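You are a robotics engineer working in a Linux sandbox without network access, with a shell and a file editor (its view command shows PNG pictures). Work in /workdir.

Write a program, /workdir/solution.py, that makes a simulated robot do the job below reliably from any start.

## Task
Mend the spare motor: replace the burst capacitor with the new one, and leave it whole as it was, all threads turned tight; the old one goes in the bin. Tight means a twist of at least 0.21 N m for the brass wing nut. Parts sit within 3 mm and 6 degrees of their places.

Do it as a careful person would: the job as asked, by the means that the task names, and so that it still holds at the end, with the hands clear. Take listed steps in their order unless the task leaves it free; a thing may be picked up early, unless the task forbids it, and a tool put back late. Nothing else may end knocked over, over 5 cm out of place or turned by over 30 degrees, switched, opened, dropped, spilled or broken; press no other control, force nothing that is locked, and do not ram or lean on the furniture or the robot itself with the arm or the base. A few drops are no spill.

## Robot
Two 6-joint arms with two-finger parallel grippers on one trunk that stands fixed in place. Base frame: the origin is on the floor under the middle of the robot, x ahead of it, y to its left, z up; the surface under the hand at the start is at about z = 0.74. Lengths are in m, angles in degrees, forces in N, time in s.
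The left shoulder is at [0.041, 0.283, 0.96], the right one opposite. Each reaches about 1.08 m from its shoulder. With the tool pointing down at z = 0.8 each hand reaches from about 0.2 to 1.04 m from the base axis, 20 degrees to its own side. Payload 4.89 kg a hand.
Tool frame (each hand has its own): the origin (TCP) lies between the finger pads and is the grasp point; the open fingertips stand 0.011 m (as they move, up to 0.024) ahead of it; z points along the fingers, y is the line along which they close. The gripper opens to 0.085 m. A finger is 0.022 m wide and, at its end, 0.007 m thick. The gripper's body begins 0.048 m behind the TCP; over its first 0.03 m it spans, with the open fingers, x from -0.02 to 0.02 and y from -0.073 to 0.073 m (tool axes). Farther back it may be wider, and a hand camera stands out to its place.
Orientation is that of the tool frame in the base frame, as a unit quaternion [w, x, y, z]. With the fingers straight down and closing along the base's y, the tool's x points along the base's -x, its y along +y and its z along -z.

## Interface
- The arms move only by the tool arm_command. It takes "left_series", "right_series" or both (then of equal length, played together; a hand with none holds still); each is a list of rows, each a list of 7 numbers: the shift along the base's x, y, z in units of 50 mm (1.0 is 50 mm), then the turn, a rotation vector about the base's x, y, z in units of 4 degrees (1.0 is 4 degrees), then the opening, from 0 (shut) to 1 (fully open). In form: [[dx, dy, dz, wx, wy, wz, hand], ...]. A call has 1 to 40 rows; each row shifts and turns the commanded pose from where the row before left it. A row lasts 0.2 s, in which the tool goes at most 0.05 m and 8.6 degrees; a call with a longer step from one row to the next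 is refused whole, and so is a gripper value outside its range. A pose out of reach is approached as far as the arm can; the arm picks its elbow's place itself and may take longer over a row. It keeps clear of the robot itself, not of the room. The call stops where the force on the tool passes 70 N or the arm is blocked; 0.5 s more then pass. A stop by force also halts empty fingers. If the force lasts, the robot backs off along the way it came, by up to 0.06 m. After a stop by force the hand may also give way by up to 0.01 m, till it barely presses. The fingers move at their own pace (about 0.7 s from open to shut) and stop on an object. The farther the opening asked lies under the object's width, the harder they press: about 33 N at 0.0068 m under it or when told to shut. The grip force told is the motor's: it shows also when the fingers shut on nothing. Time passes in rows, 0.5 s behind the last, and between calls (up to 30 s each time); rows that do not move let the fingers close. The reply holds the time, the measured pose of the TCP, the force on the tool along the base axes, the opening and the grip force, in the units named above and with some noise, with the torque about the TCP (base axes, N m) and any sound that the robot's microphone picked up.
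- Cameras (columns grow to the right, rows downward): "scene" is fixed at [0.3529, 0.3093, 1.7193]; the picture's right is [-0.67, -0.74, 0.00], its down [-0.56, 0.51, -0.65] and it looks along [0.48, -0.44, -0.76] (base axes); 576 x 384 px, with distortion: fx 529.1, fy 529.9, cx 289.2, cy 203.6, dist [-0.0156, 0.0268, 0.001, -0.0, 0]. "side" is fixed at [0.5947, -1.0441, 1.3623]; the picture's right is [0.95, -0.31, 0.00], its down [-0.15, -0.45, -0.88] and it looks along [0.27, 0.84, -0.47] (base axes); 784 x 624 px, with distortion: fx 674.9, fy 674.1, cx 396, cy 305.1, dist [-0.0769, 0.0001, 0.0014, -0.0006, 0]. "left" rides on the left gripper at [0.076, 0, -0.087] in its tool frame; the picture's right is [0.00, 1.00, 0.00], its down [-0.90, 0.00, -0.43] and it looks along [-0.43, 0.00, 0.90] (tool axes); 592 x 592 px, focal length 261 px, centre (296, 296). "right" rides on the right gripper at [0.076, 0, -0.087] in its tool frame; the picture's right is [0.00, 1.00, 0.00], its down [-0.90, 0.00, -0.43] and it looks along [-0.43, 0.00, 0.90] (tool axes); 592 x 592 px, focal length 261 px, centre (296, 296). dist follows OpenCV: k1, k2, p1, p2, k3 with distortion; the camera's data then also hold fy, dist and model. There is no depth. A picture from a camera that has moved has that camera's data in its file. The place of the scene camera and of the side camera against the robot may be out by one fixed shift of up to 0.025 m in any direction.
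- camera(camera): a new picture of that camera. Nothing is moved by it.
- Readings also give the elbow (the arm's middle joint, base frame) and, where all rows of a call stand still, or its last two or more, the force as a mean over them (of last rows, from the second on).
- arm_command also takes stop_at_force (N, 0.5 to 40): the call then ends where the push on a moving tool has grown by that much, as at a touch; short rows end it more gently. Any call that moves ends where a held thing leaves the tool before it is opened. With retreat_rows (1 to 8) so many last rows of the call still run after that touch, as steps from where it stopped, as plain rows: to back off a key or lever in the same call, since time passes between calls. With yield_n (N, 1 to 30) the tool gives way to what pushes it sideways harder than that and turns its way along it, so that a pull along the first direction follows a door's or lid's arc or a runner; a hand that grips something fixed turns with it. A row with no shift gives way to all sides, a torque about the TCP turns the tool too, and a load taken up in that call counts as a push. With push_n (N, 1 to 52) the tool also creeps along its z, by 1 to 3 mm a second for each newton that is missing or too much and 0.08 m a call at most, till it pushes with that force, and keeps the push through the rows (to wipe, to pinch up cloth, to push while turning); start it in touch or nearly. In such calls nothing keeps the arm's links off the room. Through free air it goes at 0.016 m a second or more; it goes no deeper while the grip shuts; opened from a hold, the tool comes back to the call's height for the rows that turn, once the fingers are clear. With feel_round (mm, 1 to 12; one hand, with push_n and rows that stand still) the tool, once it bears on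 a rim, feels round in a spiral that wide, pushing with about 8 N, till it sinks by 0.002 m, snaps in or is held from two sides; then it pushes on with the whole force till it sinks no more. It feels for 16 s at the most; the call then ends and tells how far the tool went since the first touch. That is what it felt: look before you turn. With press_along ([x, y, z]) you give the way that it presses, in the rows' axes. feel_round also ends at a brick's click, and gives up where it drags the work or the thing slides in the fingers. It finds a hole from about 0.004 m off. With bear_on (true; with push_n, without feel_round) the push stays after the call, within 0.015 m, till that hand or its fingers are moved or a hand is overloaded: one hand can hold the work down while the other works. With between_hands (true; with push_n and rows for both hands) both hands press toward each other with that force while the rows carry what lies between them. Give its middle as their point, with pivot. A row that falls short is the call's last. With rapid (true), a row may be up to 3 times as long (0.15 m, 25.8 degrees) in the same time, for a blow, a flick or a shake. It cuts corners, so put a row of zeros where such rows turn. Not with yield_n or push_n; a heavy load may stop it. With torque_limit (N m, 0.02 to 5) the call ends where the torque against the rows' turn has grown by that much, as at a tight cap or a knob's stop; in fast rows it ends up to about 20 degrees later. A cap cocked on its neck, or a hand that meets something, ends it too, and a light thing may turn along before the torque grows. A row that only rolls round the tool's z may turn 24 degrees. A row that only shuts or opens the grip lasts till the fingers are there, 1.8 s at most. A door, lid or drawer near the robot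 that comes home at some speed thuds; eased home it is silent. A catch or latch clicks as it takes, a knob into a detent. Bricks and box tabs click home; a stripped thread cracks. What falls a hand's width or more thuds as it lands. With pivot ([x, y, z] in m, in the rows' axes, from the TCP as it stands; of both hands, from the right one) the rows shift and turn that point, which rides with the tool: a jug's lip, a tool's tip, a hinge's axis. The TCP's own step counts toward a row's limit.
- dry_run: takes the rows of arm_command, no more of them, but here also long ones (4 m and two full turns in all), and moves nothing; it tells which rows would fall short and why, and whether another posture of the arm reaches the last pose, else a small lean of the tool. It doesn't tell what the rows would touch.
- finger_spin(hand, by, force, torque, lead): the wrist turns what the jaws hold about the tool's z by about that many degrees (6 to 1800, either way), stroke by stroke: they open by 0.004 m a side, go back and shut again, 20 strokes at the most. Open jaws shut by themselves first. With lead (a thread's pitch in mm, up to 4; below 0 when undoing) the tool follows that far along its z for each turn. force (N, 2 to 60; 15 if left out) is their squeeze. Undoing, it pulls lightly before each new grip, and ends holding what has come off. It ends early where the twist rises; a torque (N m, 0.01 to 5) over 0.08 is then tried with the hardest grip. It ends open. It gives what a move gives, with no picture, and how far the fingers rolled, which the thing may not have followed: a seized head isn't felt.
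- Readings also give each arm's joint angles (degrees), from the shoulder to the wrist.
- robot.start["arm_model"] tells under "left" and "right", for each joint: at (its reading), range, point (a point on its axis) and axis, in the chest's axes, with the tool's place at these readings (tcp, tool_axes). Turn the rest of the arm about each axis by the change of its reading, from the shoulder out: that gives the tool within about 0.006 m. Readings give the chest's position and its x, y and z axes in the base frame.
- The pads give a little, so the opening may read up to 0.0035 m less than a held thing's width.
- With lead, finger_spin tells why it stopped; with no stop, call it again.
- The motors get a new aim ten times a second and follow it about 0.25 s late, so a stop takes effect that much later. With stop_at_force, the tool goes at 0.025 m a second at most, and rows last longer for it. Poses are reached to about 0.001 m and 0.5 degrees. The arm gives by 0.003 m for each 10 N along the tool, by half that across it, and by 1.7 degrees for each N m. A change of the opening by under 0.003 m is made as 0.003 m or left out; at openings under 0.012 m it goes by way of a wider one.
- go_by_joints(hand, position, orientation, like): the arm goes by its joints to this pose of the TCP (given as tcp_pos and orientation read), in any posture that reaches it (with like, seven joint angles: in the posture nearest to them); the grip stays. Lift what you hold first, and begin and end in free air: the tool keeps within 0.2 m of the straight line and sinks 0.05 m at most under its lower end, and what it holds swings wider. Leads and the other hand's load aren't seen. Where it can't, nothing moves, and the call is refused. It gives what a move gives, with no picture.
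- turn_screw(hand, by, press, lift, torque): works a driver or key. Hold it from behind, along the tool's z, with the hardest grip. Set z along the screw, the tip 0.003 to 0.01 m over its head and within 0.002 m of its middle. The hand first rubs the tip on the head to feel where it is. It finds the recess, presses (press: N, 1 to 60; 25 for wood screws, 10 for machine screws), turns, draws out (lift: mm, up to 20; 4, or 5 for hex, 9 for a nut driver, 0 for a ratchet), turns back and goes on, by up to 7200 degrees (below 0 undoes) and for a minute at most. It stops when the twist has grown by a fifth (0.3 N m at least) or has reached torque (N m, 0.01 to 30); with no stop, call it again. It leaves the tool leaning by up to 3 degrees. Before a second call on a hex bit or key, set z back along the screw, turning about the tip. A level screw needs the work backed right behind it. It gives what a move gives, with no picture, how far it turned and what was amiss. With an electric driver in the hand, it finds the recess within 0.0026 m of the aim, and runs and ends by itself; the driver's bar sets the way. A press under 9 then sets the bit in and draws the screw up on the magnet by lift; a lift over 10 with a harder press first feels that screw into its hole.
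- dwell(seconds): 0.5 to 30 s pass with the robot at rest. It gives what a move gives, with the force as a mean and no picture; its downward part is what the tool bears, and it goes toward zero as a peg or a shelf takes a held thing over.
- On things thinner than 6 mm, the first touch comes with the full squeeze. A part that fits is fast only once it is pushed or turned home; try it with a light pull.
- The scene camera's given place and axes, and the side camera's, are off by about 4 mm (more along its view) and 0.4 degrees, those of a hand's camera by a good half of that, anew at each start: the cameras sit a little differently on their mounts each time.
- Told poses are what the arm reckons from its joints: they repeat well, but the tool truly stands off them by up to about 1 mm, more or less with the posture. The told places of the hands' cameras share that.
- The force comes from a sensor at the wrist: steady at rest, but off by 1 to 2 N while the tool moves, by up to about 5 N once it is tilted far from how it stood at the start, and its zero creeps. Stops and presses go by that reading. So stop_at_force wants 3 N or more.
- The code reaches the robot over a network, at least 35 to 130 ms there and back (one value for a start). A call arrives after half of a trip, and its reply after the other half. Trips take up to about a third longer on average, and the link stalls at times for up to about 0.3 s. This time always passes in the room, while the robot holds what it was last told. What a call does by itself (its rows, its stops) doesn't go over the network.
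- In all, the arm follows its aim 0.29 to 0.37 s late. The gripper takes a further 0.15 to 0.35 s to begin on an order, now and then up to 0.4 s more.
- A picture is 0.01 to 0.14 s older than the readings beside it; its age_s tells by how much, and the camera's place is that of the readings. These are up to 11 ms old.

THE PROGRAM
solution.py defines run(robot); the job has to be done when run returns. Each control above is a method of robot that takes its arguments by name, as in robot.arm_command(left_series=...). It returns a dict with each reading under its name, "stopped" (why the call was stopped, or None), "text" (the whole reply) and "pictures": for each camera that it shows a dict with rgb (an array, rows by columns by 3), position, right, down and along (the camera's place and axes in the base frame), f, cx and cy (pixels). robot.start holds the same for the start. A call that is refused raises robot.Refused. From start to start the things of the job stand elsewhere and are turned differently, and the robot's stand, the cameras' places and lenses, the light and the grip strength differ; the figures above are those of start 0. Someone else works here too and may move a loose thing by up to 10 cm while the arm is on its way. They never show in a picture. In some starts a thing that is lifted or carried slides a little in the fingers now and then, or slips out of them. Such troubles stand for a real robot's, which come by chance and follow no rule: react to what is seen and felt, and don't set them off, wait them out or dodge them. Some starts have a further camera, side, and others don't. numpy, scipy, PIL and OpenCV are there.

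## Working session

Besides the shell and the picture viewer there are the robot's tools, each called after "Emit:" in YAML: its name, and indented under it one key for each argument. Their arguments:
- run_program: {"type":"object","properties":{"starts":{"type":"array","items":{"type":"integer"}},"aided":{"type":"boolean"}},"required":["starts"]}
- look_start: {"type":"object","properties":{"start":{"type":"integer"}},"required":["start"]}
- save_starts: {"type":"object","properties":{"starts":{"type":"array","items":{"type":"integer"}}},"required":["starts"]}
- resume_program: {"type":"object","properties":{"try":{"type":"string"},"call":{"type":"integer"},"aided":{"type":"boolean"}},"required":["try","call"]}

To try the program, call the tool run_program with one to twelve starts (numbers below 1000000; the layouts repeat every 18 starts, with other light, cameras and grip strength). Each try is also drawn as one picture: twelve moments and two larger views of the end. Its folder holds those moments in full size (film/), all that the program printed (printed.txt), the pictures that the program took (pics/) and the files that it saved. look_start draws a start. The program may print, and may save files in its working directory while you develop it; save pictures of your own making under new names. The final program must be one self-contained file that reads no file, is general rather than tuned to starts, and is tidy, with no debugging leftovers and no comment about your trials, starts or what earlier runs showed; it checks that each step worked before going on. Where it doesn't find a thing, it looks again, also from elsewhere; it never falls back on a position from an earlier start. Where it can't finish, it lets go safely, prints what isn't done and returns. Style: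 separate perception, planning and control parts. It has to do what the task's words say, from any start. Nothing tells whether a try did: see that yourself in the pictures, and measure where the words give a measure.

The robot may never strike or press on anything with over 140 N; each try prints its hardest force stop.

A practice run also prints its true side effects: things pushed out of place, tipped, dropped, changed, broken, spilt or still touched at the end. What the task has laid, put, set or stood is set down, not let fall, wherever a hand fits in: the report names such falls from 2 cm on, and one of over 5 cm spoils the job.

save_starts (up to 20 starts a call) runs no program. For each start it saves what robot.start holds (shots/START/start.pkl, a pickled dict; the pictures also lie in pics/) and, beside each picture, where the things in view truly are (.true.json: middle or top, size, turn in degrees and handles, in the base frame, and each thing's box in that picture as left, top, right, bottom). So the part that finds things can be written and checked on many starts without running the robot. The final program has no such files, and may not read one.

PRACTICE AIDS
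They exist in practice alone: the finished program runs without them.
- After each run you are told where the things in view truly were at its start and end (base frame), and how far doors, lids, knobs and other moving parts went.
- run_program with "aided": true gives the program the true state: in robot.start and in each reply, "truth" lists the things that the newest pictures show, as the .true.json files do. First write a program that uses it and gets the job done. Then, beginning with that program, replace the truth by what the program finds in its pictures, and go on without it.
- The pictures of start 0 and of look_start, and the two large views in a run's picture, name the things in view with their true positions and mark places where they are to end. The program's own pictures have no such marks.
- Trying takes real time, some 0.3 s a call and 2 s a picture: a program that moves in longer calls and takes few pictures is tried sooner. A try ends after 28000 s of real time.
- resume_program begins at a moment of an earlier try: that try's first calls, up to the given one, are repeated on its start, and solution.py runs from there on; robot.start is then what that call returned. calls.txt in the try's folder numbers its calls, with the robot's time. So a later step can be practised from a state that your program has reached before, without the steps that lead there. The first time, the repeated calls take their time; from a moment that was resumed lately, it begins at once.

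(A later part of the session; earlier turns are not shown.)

```bash
cd /workdir && cat src/c_models.py src/d_find.py
```

```text
# ======================================================================================
# Perception: what the parts look like
# ======================================================================================

PAD_LINES = [((-10.7, 42.6, -20), (-10.7, 42.6, 7)), ((-7, 42.6, 10.7), (7, 42.6, 10.7)),
             ((10.7, 44.2, -25), (10.7, 44.2, 7)), ((10.7, 49.6, -25), (10.7, 49.6, 7)),
             ((10.7, 44, 8), (10.7, 49, 8)), ((10.7, 45, -26.25), (10.7, 49.5, -26.25))]
OPEN_PADS = Shape([], [np.array(ends) * (1, side, 1) for ends in PAD_LINES for side in (-1, 1)], step=0.8)

WING = [(4, 2), (11, 4.4), (14.5, 14.8), (12.8, 17.4), (11.5, 17.6), (8.5, 16.5), (4.7, 7)]
NUT_SHAPE = Shape(
    solids=[lathe((6.5, 0), (6.5, 7.7), sides=24)]
    + [[(side * x, y, z) for x, z in WING for y in (-1.5, 1.5)] for side in (-1, 1)],
    marks=loop(circle(3.2, 7.7, sides=16)),
    core=[*circle(4.8, 6, sides=8), *((side * x, 0, z) for side in (-1, 1) for x, z in ((8, 6), (10, 10), (12, 14)))],
    step=1)
HOOD_SHAPE = Shape(
    solids=[corners((-31.8, -73.8, 34), (32, 73.8, 42)), corners((-32, -73.8, 0), (-29, 73.8, 41.8)),
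            *(corners((-31.8, side * 71, 0), (31.8, side * 74, 41.8)) for side in (-1, 1)),
            lathe((8.4, 42), (8.4, 50)), lathe((11.8, 50), (11.8, 63.5), (9, 66.3))],
    marks=loop(circle(3.6, 42, y=-56, sides=12)) + loop(circle(3.6, 42, y=56, sides=12))
    + loop([(-32, -35.6, 7.7), (-32, 35.6, 7.7), (-32, 35.6, 28.8), (-32, -35.6, 28.8)]),
    core=list(itertools.product((-26, 26), (-68, -42, 42, 68), (8, 39))), step=2)
TERMINAL_SHAPE = Shape(
    solids=[bevelled((-5.2, -6, 0), (5.2, 6, 26), 1.3), lathe((2.6, 5), (2.6, 10), x=6, sides=12)[:, ::-1]],
    core=[*itertools.product((-3.3, 3.3), (-4, 4), (2.5, 9, 16, 23)), (8, 0, 6), (12, 0, 6)], step=1)
CAPACITOR_SHAPE = Shape(
    solids=[lathe((21, 0), (22.5, 2), (22.5, 86), (19.6, 88)), corners((-26.1, -2.8, 3.3), (-22, 2.8, 26.6)),
            corners((-0.4, 9, 88), (0.4, 15, 96.5)), corners((-0.4, -15, 88), (0.4, -9, 96.5))],
    marks=loop(circle(17.2, 88, sides=64)), core=lathe((17, 8), (17, 45), (17, 84), sides=6))
BIN_SHAPE = Shape(
    solids=[[(a * (x + dx), b * (y + dy), z) for x, y, z in ((71, 61, 0), (75, 65, 50))
             for dx, dy in ((0, -9), (-2.6, -2.6), (-9, 0)) for a in (-1, 1) for b in (-1, 1)]],
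    core=list(itertools.product((-64, -30, 30, 64), (-54, 0, 54), (10, 46))), step=4)


# Colours are functions of log(red / green), log(blue / green) and log(green), positive where they apply.

def brass(red, blue, level):
    glare = level + blue - 5.42
    return np.maximum(np.minimum(-blue - 0.33, 0.55 - red), glare)


def green(red, blue, level):
    return -red - 0.12


def black(red, blue, level):
    return np.maximum(0.24 - (red - blue), (4.0 - level) / 4)


def dark(red, blue, level):
    return (4.5 - level) / 4


def grey(red, blue, level):
    return 0.17 - (red - blue)


def grey_or_rust(red, blue, level):
    return np.maximum(black(red, blue, level), -blue - 0.25)


def yellow(red, blue, level):
    return -blue - 0.55


def hood_paint(red, blue, level):
    return np.maximum(np.minimum(0.05 - red, -0.03 - red - blue), yellow(red, blue, level))


def bin_paint(red, blue, level):
    return red - 0.47


# A mark is a coloured patch that tells one side of a part from the opposite one; flip swaps the two.
Mark = namedtuple("Mark", "points normal colour flip")
HOOD_LABEL = Mark(grid((0, 0.03, 0.006), 0.006) + (-0.032, 0, 0.018), (-1, 0, 0), yellow, spin(z=180))
CAPACITOR_LID = Mark(grid((0.01, 0.01, 0), 0.005) + (0, 0, 0.088), (0, 0, 1), dark, shift(z=0.088) @ spin(x=180))

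# period is the turn after which a part looks the same, and turn and step tell how finely to search
# for it. falls are the ways in which it can lie when it has fallen over, give or take sway.
Look = namedtuple("Look", "shape colour period turn step falls sway mark", defaults=[(), 0, None])
NUT_LOOK = Look(NUT_SHAPE, brass, 180, 6, MM,
                [spin(x=90) @ spin(z=roll) for roll in range(-20, 21, 10)] + [spin(x=116), spin(x=179)])
HOOD_LOOK = Look(HOOD_SHAPE, hood_paint, 360, 4, 2.5 * MM,
                 [spin(y=angle) for angle in (-133, -90, 90, 133)] + [spin(x=-90), spin(x=90)], 10, HOOD_LABEL)
GREEN_TERMINAL_LOOK = Look(TERMINAL_SHAPE, green, 360, 20, 1.2 * MM, sway=10)
BLACK_TERMINAL_LOOK = GREEN_TERMINAL_LOOK._replace(colour=black)
NEW_CAPACITOR_LOOK = Look(CAPACITOR_SHAPE, grey, 360, 360, 1.5 * MM, [spin(y=90)], 10, CAPACITOR_LID)
OLD_CAPACITOR_LOOK = NEW_CAPACITOR_LOOK._replace(colour=grey_or_rust)
BIN_LOOK = Look(BIN_SHAPE, bin_paint, 180, 5, 3 * MM)

# ======================================================================================
# Perception: finding things
# ======================================================================================

def find_mount(view):
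    """How the camera really sits on the hand, from where the open fingers show; None if unclear."""
    offsets = grid((6 * MM, 6 * MM, 8 * MM), 0.8 * MM) @ view.tool[:3, :3].T
    scores = edge_match(OPEN_PADS, [view], view.tool, offsets, 1.2, masked=False)
    guess = shift(*offsets[np.argmax(scores)]) @ view.tool
    found, share = fit_edges(OPEN_PADS, [view], guess, (2 * MM,) * 3 + (0.25,) * 3, view.camera, masked=False)
    return inverse(found) @ view.camera if share > 0.55 else None


def middle_of(look):
    return (look.shape.corners.min(0) + look.shape.corners.max(0)) / 2 * (0, 0, 1)


def resting(look, turn, point):
    """The pose of a part that is turned so and rests with its middle over this point."""
    over = apply(turn, middle_of(look))
    return shift(point[0] - over[0], point[1] - over[1], point[2] - apply(turn, look.shape.corners)[:, 2].min()) @ turn


def turned(look, where, turns):
    """Poses turned about the part's middle by each of these rotation vectors."""
    pivot = shift(*apply(where, middle_of(look)))
    return [pivot @ spin(*turn) @ inverse(pivot) @ where for turn in turns]


def turned_about(look, where, span):
    """Poses turned about the vertical, by up to span either way."""
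    count = int(min(span, look.period / 2 - 1e-6) / look.turn)
    return turned(look, where, [(0, 0, k * look.turn) for k in range(-count, count + 1)])


def best_of(results):
    """The best of some (pose, score) pairs."""
    return max([(None, 0.0), *results], key=lambda result: result[1])


def likely_places(look, views, guesses, spans, count):
    """The shifts, within these spans, that take the guesses to patches of the part's colour."""
    step = 2 * look.step
    offsets = grid((*spans, 0), step)
    match = np.max([colour_match(look.shape, look.colour, views, where, offsets)
                    for where in guesses[::len(guesses) // 6 + 1]], 0).reshape(2 * round(spans[0] / step) + 1, -1)
    size = np.ptp(look.shape.corners[:, :2], axis=0).mean()
    peaks = (cv2.GaussianBlur(match, (0, 0), 0.08 * size / step) - cv2.GaussianBlur(match, (0, 0), 0.6 * size / step)).ravel()
    places = []
    while len(places) < count and peaks.max() > 0.08:
        places.append(offsets[np.argmax(peaks)])
        peaks[np.linalg.norm(offsets - places[-1], axis=1) < 0.6 * size] = 0
    return places


def search(look, views, guesses, offsets, slack, axes=None, coarse=1.0):
    """The pose that suits the pictures best, from among the guesses and these shifts of them, and its score.

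    slack is for fit_edges, about the part's middle and in the base axes, or else in those given.
    """
    shape, core = look.shape, apply(guesses[0], look.shape.core) + offsets.mean(0)
    views = [view for view in views if view.shows(view.project(core)).mean() > 0.3]
    if not views:
        return None, 0.0
    pixels_per_step = max(look.step * view.focal / np.linalg.norm(view.eye - core.mean(0)) for view in views)
    blur = coarse * (1.2 if pixels_per_step < 2.4 else 2.0)
    colours = np.array([colour_match(shape, look.colour, views, where, offsets) for where in guesses])
    ranked = []
    for k in np.argsort(-colours.max(1))[:120]:
        likely = colours[k] >= 0.7 * colours.max()
        if likely.any():
            scores = edge_match(shape, views, guesses[k], offsets[likely], blur) * colours[k][likely]
            ranked.append((scores.max(), k, shift(*offsets[likely][np.argmax(scores)]) @ guesses[k]))
    results = []
    for _, _, start in sorted(ranked, reverse=True)[:5]:
        where, share = fit_edges(shape, views, start, slack, pose(apply(start, middle_of(look)), axes), 1.5 * blur)
        results.append((where, share * colour_match(shape, look.colour, views, where, np.zeros((1, 3)))[0]))
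    return best_of(results)


def search_level(look, views, guesses, spans, slack, wanted=lambda where: True):
    """As search, for guesses that may be shifted sideways within these spans; wanted may rule out poses."""
    near = 8 * look.step
    places = likely_places(look, views, guesses, spans, 6) if max(spans) > near else []
    around = grid((*np.minimum(spans, near), 0), look.step)
    results = [search(look, views, guesses, around + offset, slack) for offset in places or [np.zeros(3)]]
    return best_of((where, score) for where, score in results if score and wanted(where))


def turned_to_key(views, capacitor):
    """The capacitor's pose, turned about its axis to where its dark key rib and its tabs show.

    Also tells by how much that is likelier than the opposite way round.
    """
    tabs = CAPACITOR_SHAPE.solids[2:]
    rib = np.array([(-0.0248, 0, z) for z in np.linspace(0.007, 0.023, 5)])
    options = np.array([capacitor @ spin(z=yaw) for yaw in np.arange(0, 360, 2.0)])
    votes = np.zeros(len(options))
    for view in views:
        eyes = [apply(inverse(where), view.eye) for where in options]
        pixels = view.project(np.array([apply(where, rib) for where in options]))
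        facing = np.array([-(eye[0] + 0.0225) / np.hypot(eye[0] + 0.0225, eye[1]) for eye in eyes])
        level = sample(view.level, pixels)
        darker = np.minimum(np.roll(level, 9, 0), np.roll(level, -9, 0)) - level
        votes += np.clip(2 * facing, 0, 1) * (np.clip(darker / 0.25 - 0.7, -0.7, 2) * view.shows(pixels)).mean(1)
        for k, (where, eye) in enumerate(zip(options, eyes)):
            pixels, normals = edge_pixels(view, np.vstack([tab.edges_from(eye) for tab in tabs]), where)
            votes[k] += 2 * (edge_strength(view.contrast(pixels, normals, 0.7), 0.7) * view.shows(pixels)).mean()
    best = np.argmax(votes)
    return options[best], votes[best] - np.roll(votes, len(votes) // 2 - best + 2)[:5].max()


def is_clean(view, capacitor):
    """Whether a capacitor plainly has no rust round its collar, which may be at either end if it lies."""
    tones = []
    for ring in (circle(0.0225, z) for z in ((0.072, 0.016) if tilt(capacitor) > 65 else (0.072,))):
        sight, pixels = apply(inverse(capacitor), view.eye) - ring, view.project(apply(capacitor, ring))
        shown = ((sight * ring)[:, :2].sum(1) > 0.005 * np.linalg.norm(sight, axis=1)) & (view.shows(pixels) > 0.9)
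        tones.append(np.median(sample(view.red - view.blue, pixels)[shown]) if shown.any() else np.inf)
    return max(tones) < 0.28


def turned_to_mark(look, view, where):
    """A part's pose, turned about to where its mark shows, from a picture of that side or the opposite one."""
    near, far = sorted((where, where @ look.mark.flip), key=lambda option: -apply(inverse(option), view.eye) @ look.mark.normal)
    return near if view.likeness(view.project(apply(near, look.mark.points)), look.mark.colour).mean() > 0.5 else far


def find_unit(views):
    """The unit's pose, from its hood, anywhere in front of the robot; None if it does not show."""
    guesses = turned_about(HOOD_LOOK, shift(0.75, 0, TABLE_HEIGHT + HOOD_SEAT), 60)
    hood, score = search_level(HOOD_LOOK, views, guesses, (0.3, 0.6), (5 * MM, 5 * MM, 5 * MM, 0, 0, 3))
    return raised(hood, -HOOD_SEAT) if score > 0.37 else None


def adjusted(thing, views, span, turn, rise=0.0):
    """A thing's pose, if it is still within a small span, turn and rise of where it was; else None."""
    look = thing.look
    offsets = grid((span, span, rise), look.step)
    slack = (2 * MM, 2 * MM, rise / 2, 0, 0, min(turn / 2, 4))
    where, score = search(look, views, turned_about(look, thing.pose, turn), offsets, slack)
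    return where if score > 0.27 else None


def on_its_seat(thing, views):
    """The pose and score of a thing that sits on its seat, all the way down or not."""
    look, depth = thing.look, thing.part.depth
    offsets = grid((look.step, look.step, depth / 2), look.step) + (0, 0, depth / 2)
    guesses = turned_about(look, thing.home, 180 if thing.part is NUT else 0)
    return search(look, views, guesses, offsets, (MM, MM, 2 * MM, 0, 0, 4 if thing.part is NUT else 1))


def attitudes(thing, fallen):
    """The ways in which a loose thing may be turned: as it is set down, or after a fall."""
    look = thing.look
    if thing.part is TERMINAL:
        yaws, rolls, pitches = ((range(-60, 61, 20), range(-90, 91, 18), range(-90, 55, 18)) if fallen
                                else ((0, -20, 20), (0, -15, 15), range(-60, 31, 15)))
        return [spin(z=heading(thing.pose) + yaw) @ spin(roll, pitch)
                for yaw in yaws for roll in rolls for pitch in pitches if np.hypot(roll, pitch) <= 100]
    if not fallen:
        return turned_about(look, np.eye(4), 180)
    return [spin(z=yaw) @ turn for turn in look.falls for yaw in np.arange(0, 360, min(1.5 * look.turn, 8))]


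def find_loose(thing, views, bench, centre, spans, fallen=False):
    """The pose and score of a thing that rests on the table or another level surface, about that centre."""
    look = thing.look
    sway = look.sway if fallen or thing.astray or thing.part is TERMINAL else 0
    slack = (3 * MM, 3 * MM, 0.7 * MM if sway else 0.3 * MM, sway, sway, 5)
    turns = attitudes(thing, fallen)
    results = []
    for level in bench.levels(thing, centre, spans) if turns else ():
        guesses = [resting(look, turn, (*centre[:2], level)) for turn in turns]
        results.append(search_level(look, views, guesses, spans, slack, lambda where: bench.can_rest(thing, where, level)))
    return best_of(results)


def find_aslant(thing, views, bench, centre, spans, seated):
    """The pose and score of a thing that has caught on the board's edge, or about the pose seated on its seat."""
    look, slack = thing.look, (5 * MM, 5 * MM, 5 * MM, 10, 10, 5)
    roughs, results = [seated], []
    for fall in [np.eye(4), *look.falls]:
        guesses = [resting(look, spin(z=yaw) @ fall, (*centre[:2], bench.table_z + BOARD_TOP / 2)) for yaw in range(0, 360, 6)]
        roughs.append(search_level(look, views, guesses, spans, slack, lambda where: bench.has_room(thing, where))[0])
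    for rough in (rough for rough in roughs if rough is not None):
        guesses = turned(look, rough, grid((16, 16, 8), 8))
        results.append(search(look, views, guesses, grid((4 * look.step,) * 3, 2 * look.step), slack))
    return best_of(results)


def find(thing, views, bench, centre, spans):
    """Where a thing is, within these spans of the centre; None if it does not show there."""
    results, seated = [find_loose(thing, views, bench, centre, spans)], None
    if bench.seat_is_open(thing) and (np.abs(place(thing.home) - centre)[:2] < np.add(spans, 0.02)).all():
        results.append(on_its_seat(thing, views))
        seated = results[-1][0]
    if thing.astray or best_of(results)[1] < 0.45:
        where, score = find_loose(thing, views, bench, centre, spans, fallen=True)
        results.append((where, score - 0.03))
    if thing.astray and thing.part in (HOOD, CAPACITOR) and best_of(results)[1] < 0.4:
        where, score = find_aslant(thing, views, bench, centre, spans, seated)
        results.append((where, score - 0.06))
    where, score = best_of(results)
    return where if score > 0.3 else None


def held(load, view):
    """How a load lies in the fingers now. It can sink between the pads, and a tall one shows a swing."""
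    look, part, axes = load.thing.look, load.thing.part, view.tool[:3, :3]
    guesses = turned_about(look, view.tool @ load.grip, 24 if part is NUT else 0)
    swing, roll = 12 if part in (HOOD, CAPACITOR) else 0, 0 if part is TERMINAL else 3
    where, score = search(look, [view], guesses, np.zeros((1, 3)), (0.15 * MM, 0.1 * MM, 0.3 * MM, 0, 0, roll), axes)
    pads = view.tool @ shift(z=part.grip_depth)
    swings = [pads @ spin(y=angle) @ inverse(pads) @ guess for angle in range(-swing, swing + 1, 2) for guess in guesses]
    sinks = np.outer(np.arange(-2, 15) * MM, axes @ (-axes[2] * (1, 0, 1)))
    slid, slid_score = search(look, [view], swings, sinks, (0.15 * MM, 0.1 * MM, MM, 0, swing / 12, roll), axes)
    if slid_score > 1.15 * score + 0.03:
        where, score = slid, slid_score
    return inverse(view.tool) @ where if score > 0.22 else load.grip


class FreeTable:
    """A map of the bare table top around the unit, up to the table's front edge.

    back is the foot of whatever stands behind it on the right.
    """

    CELL = 5 * MM

    def __init__(self, views, unit):
        self.corner = unit @ shift(-0.35, -0.6)
        rows, columns = np.mgrid[:100, :240]
        points = apply(self.corner, np.dstack([rows, columns, 0 * rows]) * self.CELL)
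        before_board = (rows >= 44) & (rows < 58) & (np.abs(columns - 120) < 80)
        wood, steps, seen = (np.zeros(rows.shape) for _ in range(3))
        for view in views:
            pixels = view.project(points)
            shown = view.shows(pixels) > 0.9
            if shown[before_board].mean() > 0.2:
                tone = np.dstack([cv2.medianBlur(sample(image, pixels), 3) for image in (view.red, view.blue, view.level)])
                wood += shown & (np.abs(tone - np.median(tone[before_board & shown], axis=0)) < (0.06, 0.07, 0.7)).all(-1)
                both = shown & np.roll(shown, 2, 0)
                steps += both * (np.abs(tone - np.roll(tone, 2, 0)).clip(0, (0.03, 0.03, 0.2)) @ (2, 2, 1))
                seen += both
        steps /= np.maximum(seen, 1)
        lines = [row + slope * (columns[0] - 120) for row in range(3, 52) for slope in np.arange(-0.6, 0.6, 0.005)]
        front = max(lines, key=lambda line: steps[np.rint(line).clip(0, 99).astype(int), columns[0]].mean())
        bare = np.pad((wood > 0) & (rows > front - 1), 1)
        self.distance = cv2.distanceTransform(bare.astype(np.uint8), cv2.DIST_L2, 5)[1:-1, 1:-1] * self.CELL
        self.back = self.corner @ shift(x=np.median((rows * (self.distance > 0))[:, 20:76].max(0)) * self.CELL, y=0.1)

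    def room(self, points):
        """How far the points keep from the border of the bare table, at the least."""
        cells = apply(inverse(self.corner), points)[:, 1::-1] / self.CELL
        return float(sample(self.distance, cells).min()) - self.CELL
```

```bash
cd /workdir && cat src/e_plan.py
```

```text
# ======================================================================================
# Planning: reach, clearance, grasps and places
# ======================================================================================

FULL_OPENING = 0.085


class Reach:
    """What one arm can reach, from its joint model."""

    def __init__(self, start, side):
        model = start["arm_model"][side]
        point, axis, tcp = np.array(model["point"]), np.array(model["axis"]), np.array(model["tcp"])
        across = axis[1] * np.sign(axis[1][1])
        in_plane = np.eye(3) - np.outer(across, across)
        self.shoulder = np.array(start["chest position"]) + (*point[0][:2], point[1][2])
        self.span = sum(np.linalg.norm(in_plane @ (point[b] - point[a])) for a, b in ((1, 3), (3, 4)))
        back = ((tcp - point[5]) @ axis[6]) * axis[6]
        wrist, self.tool_length = tcp - back, np.linalg.norm(back)
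        self.sideways = (wrist - point[0]) @ across
        self.wrist_length = np.linalg.norm(in_plane @ (wrist - point[4]))

    def bearing(self, tool):
        """The direction in which the arm stretches; the wrist's roll is counted from it."""
        wrist = place(tool) - self.tool_length * tool[:3, 2] - self.shoulder
        return np.degrees(np.arctan2(wrist[1], wrist[0]) - np.arcsin(self.sideways / np.hypot(*wrist[:2])))

    def wrist_joints(self, tool):
        """The places of the wrist's three housings, from the forearm to the hand."""
        left = spin(z=self.bearing(tool))[:3, 1]
        outward = np.cross(tool[:3, 2], left)
        last = place(tool) - self.tool_length * tool[:3, 2]
        middle = last - self.wrist_length * outward / np.linalg.norm(outward)
        return np.array([middle - self.sideways * left, middle, last])

    def spare(self, tool):
        """How much farther the arm could stretch."""
        return self.span - np.linalg.norm(self.wrist_joints(tool)[0] - self.shoulder)

    def wrist_room(self, poses, obstacles):
        """How clear the wrist keeps of the obstacles; 1 is clear enough."""
        return clearance(np.vstack([self.wrist_joints(tool) for tool in poses]), [np.eye(4)], obstacles) / 0.06

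    def roll(self, tool):
        return wrap(lean_and_yaw(tool)[1] - self.bearing(tool))

    def allows(self, tool, margin=2 * MM):
        """Whether a pose is in reach, with the camera well clear of the forearm."""
        sideways = tool[:3, 2] @ spin(z=self.bearing(tool))[:3, 1]
        return self.spare(tool) >= margin and abs(self.roll(tool)) < 165 and abs(sideways) < 0.6

    def eased(self, tool, margin=4 * MM):
        """The pose, with the fingers leaning outward as far as it takes to reach it."""
        left = spin(z=self.bearing(tool))[:3, 1]
        for lean in range(0, 41):
            leaning = pose(place(tool), (spin(*(-lean * left)) @ tool)[:3, :3])
            if self.spare(leaning) >= margin:
                break
        return leaning

    def between(self, a, b, stride, turn):
        """Even steps from one pose to another, rolling the way that the wrist allows."""
        ends = [np.r_[place(p), lean_and_yaw(p)[0], self.bearing(p) + self.roll(p)] for p in (a, b)]
        way = ends[1] - ends[0]
        count = int(np.ceil(max(np.linalg.norm(way[:3]) / stride,
                                (np.linalg.norm(way[3:6]) + abs(way[6])) / turn, 1)))
        states = ends[0] + np.arange(1, count + 1)[:, None] / count * way
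        return [pose(s[:3]) @ spin(*s[3:6]) @ spin(z=s[6]) @ FINGERS_DOWN for s in states]


def lean_and_yaw(tool):
    """A tool's orientation as a turn about the vertical and then a lean, a rotation vector."""
    level = tool @ FINGERS_DOWN
    axis = np.cross([0, 0, 1], level[:3, 2])
    lean = axis / (np.linalg.norm(axis) + 1e-12) * tilt(level)
    return lean, heading(spin(*-lean) @ level)


def tool_down(xyz, yaw=0.0, lean=0.0):
    """Fingers down; at yaw 0 the camera is on the robot's side, and lean points them away from it."""
    return upright(xyz, yaw) @ spin(y=-lean) @ FINGERS_DOWN


def backed_off(tool, distance):
    """A tool's pose, drawn straight up, or back along the fingers if they lean far."""
    return raised(tool, distance) if tilt(tool) > 150 else tool @ shift(z=-distance)


def skin(blocks, step=9 * MM):
    """Points on the surfaces of some blocks."""
    points = []
    for block in blocks:
        axes = [np.linspace(a, b, int(np.ceil(abs(b - a) / step)) + 1) for a, b in zip(block.low, block.high)]
        grid = np.array(list(itertools.product(*axes)))
        if block.is_round:
            middle, radius = (block.low + block.high)[:2] / 2, (block.high - block.low)[0] / 2
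            out = grid[:, :2] - middle
            grid[:, :2] = middle + out * np.minimum(1, radius / (np.linalg.norm(out, axis=1, keepdims=True) + 1e-9))
        points.append(grid[block.distance(grid) > -1e-6])
    return np.vstack(points)


@functools.lru_cache(maxsize=None)
def hand_skin(opening):
    half, tip = opening / 2, finger_tip(opening)
    blocks = [Block((-0.02, -0.04, -0.08), (0.02, 0.04, -0.048)),
              Block.column(0.04, -0.2, -0.075),
              Block((-0.057, -0.02, -0.125), (-0.04, 0.02, -0.085)),
              Block((0.05, -0.025, -0.125), (0.1, 0.025, -0.07))]
    for side in (-1, 1):
        blocks += [Block((-0.011, side * half, tip - 0.038), (0.011, side * (half + 0.008), tip)),
                   Block((-0.008, side * half, tip - 0.038), (0.008, side * (half + 0.015), tip - 0.008)),
                   Block((-0.02, side * half, -0.05), (0.02, side * (half + 0.031), tip - 0.037)),
                   Block((-0.02, side * 0.04, -0.11), (0.02, side * (0.064 + 0.2 * half), -0.048))]
    return skin(blocks)


def clearance(points, poses, obstacles):
    """The least distance between a body, at any of some poses, and the obstacles; up to 6 cm."""
    world = np.vstack([apply(p, points) for p in poses])
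    hull = corners(world.min(0), world.max(0))
    least = 0.06
    for where, block in obstacles:
        local = apply(inverse(where), hull)
        if np.maximum(local.min(0) - block.high, block.low - local.max(0)).max() < least:
            least = min(least, block.distance(apply(inverse(where), world)).min())
    return least


def low_stops(reach, track, is_clear, step=6 * MM):
    """Waypoints over a track of poses, in level runs that are as low as the hand is clear."""
    def at(tool, level):
        return reach.eased(raised(tool, level - tool[2, 3]))

    legs = [reach.between(a, b, 0.012, 8) for a, b in zip(track, track[1:])]
    tools, bends = sum(legs, track[:1]), np.cumsum([len(leg) for leg in legs])
    levels, level = [], track[0][2, 3]
    for tool in tools:
        while level < track[0][2, 3] + 0.25 and not is_clear(at(tool, level)):
            level += step
        while is_clear(at(tool, level - step)):
            level -= step
        levels.append(level)
    levels[0], levels[-1] = max(levels[0], track[0][2, 3]), max(levels[-1], track[-1][2, 3])
    runs = ndimage.minimum_filter1d(ndimage.maximum_filter1d(np.maximum(levels[1:], levels[:-1]), 9), 5)
    stops = [at(tools[0], runs[0])]
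    for k in range(1, len(runs)):
        if abs(runs[k] - runs[k - 1]) > MM:
            stops += [at(tools[k], runs[k - 1]), at(tools[k], runs[k])]
        elif k in bends:
            stops.append(at(tools[k], runs[k]))
    return stops + [at(tools[-1], runs[-1]), track[-1]]


class Bench:
    """Where everything is, as far as is known, and the plans that follow from that."""

    def __init__(self, unit, things):
        self.unit, self.things = unit, things
        self.free_table = None

    @property
    def table_z(self):
        return self.unit[2, 3]

    @property
    def ground(self):
        return [(self.unit, block) for block in GROUND]

    def obstacles(self, without=(), leads=True, ground=True):
        found = [(self.unit, block) for block in MOTOR_BLOCKS + (GROUND if ground else [])]
        if self.free_table:
            found.append((self.free_table.back @ spin(y=34), Block((0, -0.15, 0), (0.3, 0.34, 0.33))))
        for thing in self.things:
            if thing.pose is not None and thing not in without:
                found += [(thing.pose, block) for block in thing.part.blocks]
                if leads and thing.part is TERMINAL and not thing.at_home:
                    found.append((self.unit, lead_block(thing.side)))
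        return found

    def surfaces(self, thing):
        """The level tops that a loose thing can rest on, as (pose, block) pairs."""
        found = self.ground
        for other in self.things:
            if other.pose is not None and other is not thing and thing.part not in (HOOD, BIN):
                if other.part is BIN:
                    found.append((other.pose, Block((-0.07, -0.06, 0), (0.07, 0.06, BIN_FLOOR))))
                elif other.part is HOOD and thing.part is NUT:
                    found.append((other.pose, HOOD.blocks[0]))
                elif other.part is CAPACITOR and thing.part is TERMINAL and other.at_home:
                    found.append((other.pose, CAPACITOR.blocks[0]))
        return found

    def levels(self, thing, point, spans=(0, 0)):
        """The heights of the surfaces within these spans of a point, the highest first."""
        found = set()
        for where, block in self.surfaces(thing):
            local = apply(inverse(where), point)
            if block.distance(np.array([[*local[:2], block.high[2]]]))[0] <= np.hypot(*spans):
                found.add(where[2, 3] + block.high[2])
        return sorted(found, reverse=True) or [self.table_z]

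    def has_room(self, thing, where):
        """Whether a pose is not taken by something else; the bin may have anything in it."""
        without = self.things if thing.part is BIN else [thing]
        return clearance(middle_of(thing.look)[None], [where], self.obstacles(without, leads=False)) > 2 * MM

    def can_rest(self, thing, where, level):
        """Whether a pose on that level is free and has a surface under it."""
        return level in self.levels(thing, apply(where, middle_of(thing.look)), (5 * MM, 5 * MM)) and self.has_room(thing, where)

    def seat_is_open(self, thing):
        """Whether a thing has a seat, with nothing else on it."""
        return thing.home is not None and not any(
            other is not thing and other.at_home and gap(other.home, thing.home)[0] < 5 * MM for other in self.things)

    def viewpoint(self, reach, target, distance, yaw=0.0, aside=12.0):
        """A clear hand pose that shows the target from that far at least, by that angle off the fingers."""
        for farther in np.arange(0, 0.3, 0.015):
            tool = viewpoint(reach, target, distance + farther, yaw, aside)
            if clearance(hand_skin(FULL_OPENING), [tool], self.obstacles()) > 0.02:
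                break
        return tool

    def route(self, reach, start, goal, opening, load=None):
        """Waypoints from one hovering pose to another. Also tells if they leave ample room."""
        body, carried = hand_skin(round(opening, 3)), []
        if load:
            carried = [load.thing]
            body = np.vstack([body, apply(load.grip, skin(load.thing.part.blocks))])
        obstacles, has_lead = self.obstacles(carried), bool(load) and load.thing.part is TERMINAL
        ways = [(0.018, stops) for stops in self.high_ways(reach, start, goal, has_lead)]
        if load and not has_lead:
            ways[:0] = [(0.012, stops) for stops in self.low_ways(reach, start, goal, load, body, obstacles)]
        at_ends = clearance(body, [start, goal], obstacles)
        best = (-1.0, None)
        for margin, stops in ways:
            legs = [reach.between(a, b, 0.012, 8) for a, b in zip([start] + stops, stops)]
            across = sum(legs[1:-1], stops[:1])
            score = min(clearance(body, across, obstacles) / margin, reach.wrist_room(across[::3], obstacles),
                        1 + (clearance(body, legs[0] + legs[-1], obstacles) - min(at_ends - MM, 0.012)) / 0.012)
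            if score >= 1:
                return stops, clearance(body, [goal], self.obstacles(carried, leads=False)) > 2 * MM
            best = max(best, (score, stops), key=lambda option: option[0])
        if best[0] < 0.3:
            raise Trouble("no clear way for the hand")
        return best[1], False

    def high_ways(self, reach, start, goal, has_lead):
        """Ways that go up, across at one level and down, the shortest first. A load's lead holds it back."""
        front, level = -self.unit[:3, 0], max(start[2, 3], goal[2, 3])
        rises, detours, options = np.arange(0, 0.2, 0.02), (0, 0.085, 0.13), []
        if has_lead:
            rises, detours = rises[rises <= max(self.table_z + 0.19 - level, 0)], (0,)
        for rise, out, back in itertools.product(rises, detours, detours):
            first, last = (raised(p, level + rise - p[2, 3]) for p in (start, goal))
            stops = [first, *(shift(*way * front) @ p for way, p in ((out, first), (back, last)) if way), last]
            stops = [reach.eased(p) for p in stops]
            leaning = max(gap(stops[0], first)[1], gap(stops[-1], last)[1])
            options.append((rise + 0.55 * (out + back) + 0.004 * leaning, stops + [goal]))
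        return [stops for _, stops in sorted(options, key=lambda option: option[0])]

    def low_ways(self, reach, start, goal, load, body, obstacles):
        """Ways, straight or by the front of the board, on which a load cannot fall far; the lowest first."""
        def height(tool):
            return apply(tool @ load.grip, load.thing.look.shape.corners)[:, 2].min() - self.table_z

        def is_clear(tool):
            return height(tool) > load.thing.part.carry_height - 2 * MM and clearance(body, [tool], obstacles) > 0.014

        tracks, options = [[start, goal]], []
        for lane, width in itertools.product((-0.1, -0.12, -0.14), (0.19, 0.25)) if gap(start, goal)[0] > 0.1 else ():
            ends = apply(inverse(self.unit), [place(start), place(goal)]).clip((-1, -width, 0), (lane, width, 1))
            tracks.append([start, pose(apply(self.unit, ends[0]), start[:3, :3]), pose(apply(self.unit, ends[1]), goal[:3, :3]), goal])
        for track in tracks:
            stops = low_stops(reach, track, is_clear)
            options.append((sum(gap(a, b)[0] * (height(a) + height(b) + 0.02) for a, b in zip([start] + stops, stops)), stops))
        return [stops for _, stops in sorted(options, key=lambda option: option[0])]

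    def in_bin(self, where):
        """Whether a pose lies within the bin's walls."""
        return any((np.abs(apply(inverse(thing.pose), place(where))) < (0.075, 0.065, BIN_HEIGHT)).all()
                   for thing in self.things if thing.part is BIN and thing.pose is not None)

    def is_on_table(self, thing):
        """Whether a thing rests on the table, out of the way of the work on the unit."""
        outline = apply(thing.pose, thing.look.shape.corners)
        near = clearance(outline, [np.eye(4)], [(self.unit, block) for block in (BOARD, TERMINAL_ROOM)])
        return outline[:, 2].min() < self.table_z + 3 * MM and near > 0.01

    def neighbour(self, thing):
        """The nearest thing that crowds this one and can be moved; None if there is none."""
        outline = skin(thing.part.blocks)
        rooms = {other: clearance(outline, [thing.pose], [(other.pose, block) for block in other.part.blocks])
                 for other in self.things if other.part in (NUT, HOOD, CAPACITOR) and other is not thing
                 and other.pose is not None and not other.at_home and not self.in_bin(other.pose)}
        return min((other for other in rooms if rooms[other] < 0.05), key=rooms.get, default=None)

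    def lift(self, thing, where):
        """How far a thing has to rise straight up from that pose to be free."""
        if thing.home is not None and np.hypot(*(where - thing.home)[:2, 3]) < 5 * MM:
            return max(thing.home[2, 3] + thing.part.depth + 6 * MM - where[2, 3], 0.0)
        return BIN_HEIGHT + 6 * MM if self.in_bin(where) else 0.02

    def grasp_cost(self, reach, thing, grasp, where):
        """How awkward it is to hold a thing so at that place, and to come and go."""
        tool, part = where @ grasp, thing.part
        ends = [tool, raised(tool, self.lift(thing, where))]
        if not reach.allows(ends[0]) or not reach.allows(ends[1], -MM):
            return np.inf
        body, way = hand_skin(part.opening), list(ends)
        if tilt(tool) <= 150:
            way += [backed_off(tool, 0.02)] + [raised(backed_off(tool, 0.04), height) for height in np.arange(0, 0.15, 0.02)]
        others = self.obstacles([thing] + [t for t in self.things if t.part is part is TERMINAL], ground=False)
        room, headroom = clearance(body, way, others), clearance(body, [tool], self.ground)
        if room < part.least_room or headroom < 0.5 * MM or reach.wrist_room(way, others + self.ground) < 1:
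            return np.inf
        spare = min(reach.spare(p) for p in ends)
        tightness = max(0, 0.015 - room) + max(0, 0.003 - headroom) + max(0, 0.015 - spare) + max(0, 0.15 - spare) / 50
        return tightness / MM + max(0, abs(reach.roll(tool)) - 100) / 20

    def choose_goal(self, reach, thing, grasp, goals, limit=np.inf):
        """The cost and pose of the goal that suits a grasp best. goals are (cost, pose) pairs."""
        best = (limit, None)
        for cost, goal in sorted(goals, key=lambda option: option[0]):
            if cost < best[0]:
                cost += self.grasp_cost(reach, thing, grasp, goal)
                if cost < best[0]:
                    best = (cost, goal)
        return best

    def choose_grasp(self, reaches, thing, goals):
        """The hand, the grasp and the goal that suit taking an upright thing best; None if none does."""
        where, best = gripped_pose(thing), (np.inf, None)
        for side, reach in reaches.items():
            for cost, grasp in thing.part.grasps():
                if cost < best[0]:
                    cost += self.grasp_cost(reach, thing, grasp, where)
                    extra, goal = self.choose_goal(reach, thing, grasp, goals, best[0] - cost)
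                    if goal is not None:
                        best = (cost + extra, (side, grasp, goal))
        return best[1]

    def choose_pinch(self, reaches, thing):
        """The hand and the grasp that get a thing best from how it lies to a free place; None if none does."""
        options = [(cost + min([np.inf] + [extra for extra, _ in releases(thing, grasp)]), grasp)
                   for cost, grasp in pinches(thing)]
        plans = []
        for cost, grasp in sorted(options, key=lambda option: option[0]):
            if np.isinf(cost) or len(plans) >= 40:
                break
            plans += [(cost + extra, side, grasp) for side, reach in reaches.items()
                      for extra in [self.grasp_cost(reach, thing, grasp, thing.pose)] if extra < np.inf]
        best = (np.inf, None)
        for cost, side, grasp in sorted(plans, key=lambda plan: plan[0])[:12]:
            release = min(extra for extra, _ in releases(thing, grasp))
            extra, where = self.free_place(reaches[side], thing, grasp, best[0] - cost + release)
            if where is not None:
                best = (cost - release + extra, (side, grasp))
        return best[1]

    def free_place(self, reach, thing, grasp, limit=np.inf):
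        """The cost and pose of the best place to leave a thing for a while, held with that grasp."""
        best = (limit, None)
        for cost, turn in releases(thing, grasp):
            if thing.part is TERMINAL:
                best = self.board_place(reach, thing, grasp, turn, cost, best)
                continue
            for yaw in (0, 45, -45, 90, -90, 135, -135):
                lie = spin(z=yaw - lean_and_yaw(turn @ grasp)[1]) @ turn
                awry = abs(yaw) + (thing.part is HOOD) * abs(wrap(heading(lie) - heading(thing.home)))
                top_to_unit = max(0, lie[:3, 2] @ self.unit[:3, 0]) * (tilt(lie) > 65)
                best = self.table_place(reach, thing, grasp, lie, cost + awry / 15 + 20 * top_to_unit, best)
        return best

    def table_place(self, reach, thing, grasp, turn, base_cost, best):
        """The cost and pose of the best place on the table for a thing turned so, if it beats the best so far."""
        outline, body = skin(thing.part.blocks), hand_skin(thing.part.opening)
        others = self.obstacles([thing], ground=False) + self.ground[1:]
        spots = apply(self.unit, grid((0.15, 0.36, 0), 0.012) + (-0.05, -0.06, 0))
        ways = np.linalg.norm(spots - place(thing.home), axis=1)
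        for k in np.argsort(ways):
            cost = base_cost + 60 * ways[k]
            if cost >= best[0]:
                break
            if self.free_table.room(spots[k:k + 1]) < 0.02:
                continue
            where = shift(*spots[k]) @ turn
            tool, border = where @ grasp, self.free_table.room(apply(where, outline))
            way = [tool, raised(tool, 0.05), backed_off(tool, 0.04)]
            cost += 2 * max(0, 0.04 - border) / MM
            if border < 0.012 or cost >= best[0] or not reach.allows(way[1], 0.02):
                continue
            room = clearance(outline, [where], others + [(self.unit, TERMINAL_ROOM)])
            cost += max(0, 0.045 - room) / MM
            if room > 0.012 and cost < best[0] and reach.wrist_room(way, others + self.ground) >= 1:
                hand_room = clearance(body, way, others)
                cost += max(0, 0.035 - hand_room) / MM
                if hand_room > 0.012 and cost < best[0]:
                    best = (cost, where)
        return best

    def board_place(self, reach, terminal, grasp, turn, base_cost, best):
        """As table_place, for a terminal. Its lead must not wind up, and lying it is best got at in front."""
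        spots = self.board_places(terminal, (15,))[-1:] if tilt(turn) > 65 else self.board_places(terminal, range(-60, 91, 15))
        goals = [(base_cost + cost, spot @ turn) for cost, spot in spots
                 if abs(reach.roll(spot @ turn @ grasp) - reach.roll(terminal.pose @ grasp)) < 180]
        return min(best, self.choose_goal(reach, terminal, grasp, goals, best[0]), key=lambda option: option[0])

    def board_places(self, terminal, twists=(0,)):
        """Where a terminal can stand on the board beside its post, twisted so far from how its lead wants it."""
        return [(cost + abs(twist) / 8, self.unit @ upright((x, terminal.side * 0.13, BOARD_TOP), terminal.side * (twist - 15)))
                for cost, x in ((0, 0.015), (3, 0.0), (8, -0.01), (20, -0.025)) for twist in twists]

    def lead_route(self, terminal, goal):
        """Poses that take a terminal to over a goal, passing behind the post as its lead does."""
        start, end = ((inverse(self.unit) @ p)[:2, 3] * (1, terminal.side) for p in (terminal.pose, goal))
        passes = [point for point in ((0.035, 0.03), (0.035, 0.09)) if (point[1] - start[1]) * (point[1] - end[1]) < 0]
        if not passes:
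            return []
        return [self.unit @ upright((x, terminal.side * out, TERMINAL_SEAT + np.interp(out, (0.09, 0.13), (0.035, 0.015))),
                                    terminal.side * np.interp(out, (0.03, 0.13), (0, -15)))
                for x, out in [start, *(passes if start[1] < end[1] else passes[::-1]), end]]

    def beneath(self, thing):
        """Where a thing comes to rest if it drops straight down."""
        if thing.at_home:
            return thing.home if thing.part is not NUT else thing.pose
        return upright((*place(thing.pose)[:2], self.levels(thing, place(thing.pose))[0]), heading(thing.pose))


def pinches(thing):
    """(cost, pose of the tool in the part's frame) for the ways to pinch a thing as it lies, with the jaws level."""
    part, where = thing.part, thing.pose
    if tilt(where) > 20:
        yaw, turns = np.degrees(np.arctan2(where[1, 2], where[0, 2])), (0, 180)
    else:
        yaw, turns = heading(where), (0, 180, 90, -90)
    ways = [(0, point, turn) for point in part.pinches for turn in turns]
    if part is NUT:     # it fits between the jaws whichever way they are turned
        ways += [(60 + abs(wrap(turn, 90)) / 3, middle_of(thing.look), turn) for turn in range(0, 360, 30)]
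    body, own = hand_skin(part.opening), [(np.eye(4), block) for block in part.blocks]
    for (cost, point, turn), lean in itertools.product(ways, range(-70, 71, 10)):
        aim = inverse(where) @ tool_down(apply(where, point), yaw + turn, lean)
        for inset, aside in np.array(list(itertools.product((1.5, 3, 5, 8, 12), (0, 4, -4, 7, -7)))) * MM:
            grasp = aim @ shift(aside, 0, inset - finger_tip(0.6 * part.opening))
            if inset < 2 * part.bite and clearance(body, [grasp], own) > 2 * MM:
                shallow = max(0, 1 - min(inset, 0.011 - abs(aside)) / part.bite)
                yield cost + 12 * shallow + max(0, abs(lean) - 30) / 4, grasp


def releases(thing, grasp):
    """(cost, pose over the origin) for the ways to let go of a thing.

    It is nearly upright if the hand can lean that far, else on its side or leaning so that it settles
    there, and it may have a few millimetres to sink where the fingertips come down first.
    """
    angle, options = tilt(thing.pose), []
    for goal in [*range(0, thing.part.steady + 1, 5), 90, min(angle, 150)]:
        where = resting(thing.look, spin(*tipping_axis(thing.pose) * goal), (0, 0, 0))
        lean = 180 - tilt(where @ grasp)
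        sink = max(0, MM - apply(where @ grasp, hand_skin(thing.part.opening))[:, 2].min())
        if goal <= angle and lean < 72 and sink < 8 * MM:
            fallen = 0 if goal <= 65 else 30 if goal == 90 < angle else 50
            options.append((goal / 3 + fallen + max(0, lean - 40) / 4 + 4 * sink / MM, raised(where, sink)))
    return options


def gripped_pose(thing):
    """The pose that a thing takes when the jaws close on it: they straighten a leaning terminal."""
    if thing.part is not TERMINAL or thing.at_home or thing.has_fallen:
        return thing.pose
    where, look = thing.pose, thing.look
    turn = pose(rot=where[:3, :3]) @ spin(y=np.degrees(np.arctan2(where[2, 0], where[2, 2])))
    level = apply(where, look.shape.corners)[:, 2].min()
    return resting(look, turn, (*apply(where, middle_of(look))[:2], level))


def has_slid(grip, load):
    """Whether a load lies notably otherwise in the fingers than with that grip."""
    point = (0, 0, load.thing.part.grip_height)
    return np.linalg.norm(apply(grip, point) - apply(load.grip, point)) > 2.5 * MM or tilt(inverse(grip) @ load.grip) > 4


def rest_pose(reach):
    return tool_down(reach.shoulder + (0.44, -0.09 * np.sign(reach.shoulder[1]), 0.16))


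def bin_places(bin_pose):
    """Where a capacitor can stand in the bin, as (cost, pose) pairs."""
    offsets = [(0, 0), (0.025, 0), (-0.025, 0), (0, 0.018), (0, -0.018)]
    return [(150 * np.hypot(x, y) + abs(yaw) / 90, upright(apply(bin_pose, (x, y, BIN_FLOOR)), yaw))
            for x, y in offsets for yaw in (0, 45, -45, 90, -90)]


def viewpoint(reach, target, distance, yaw, aside):
    """A hand pose that shows the target from that far, by that angle off the fingers."""
    tool = tool_down((0, 0, 0), yaw)
    for _ in range(4):
        camera = pose(rot=tool[:3, :3]) @ CAMERA_MOUNT @ spin(x=aside)
        tool = reach.eased(pose(target - apply(camera, (0, 0, distance)), tool[:3, :3]), 0.01)
    return tool
```

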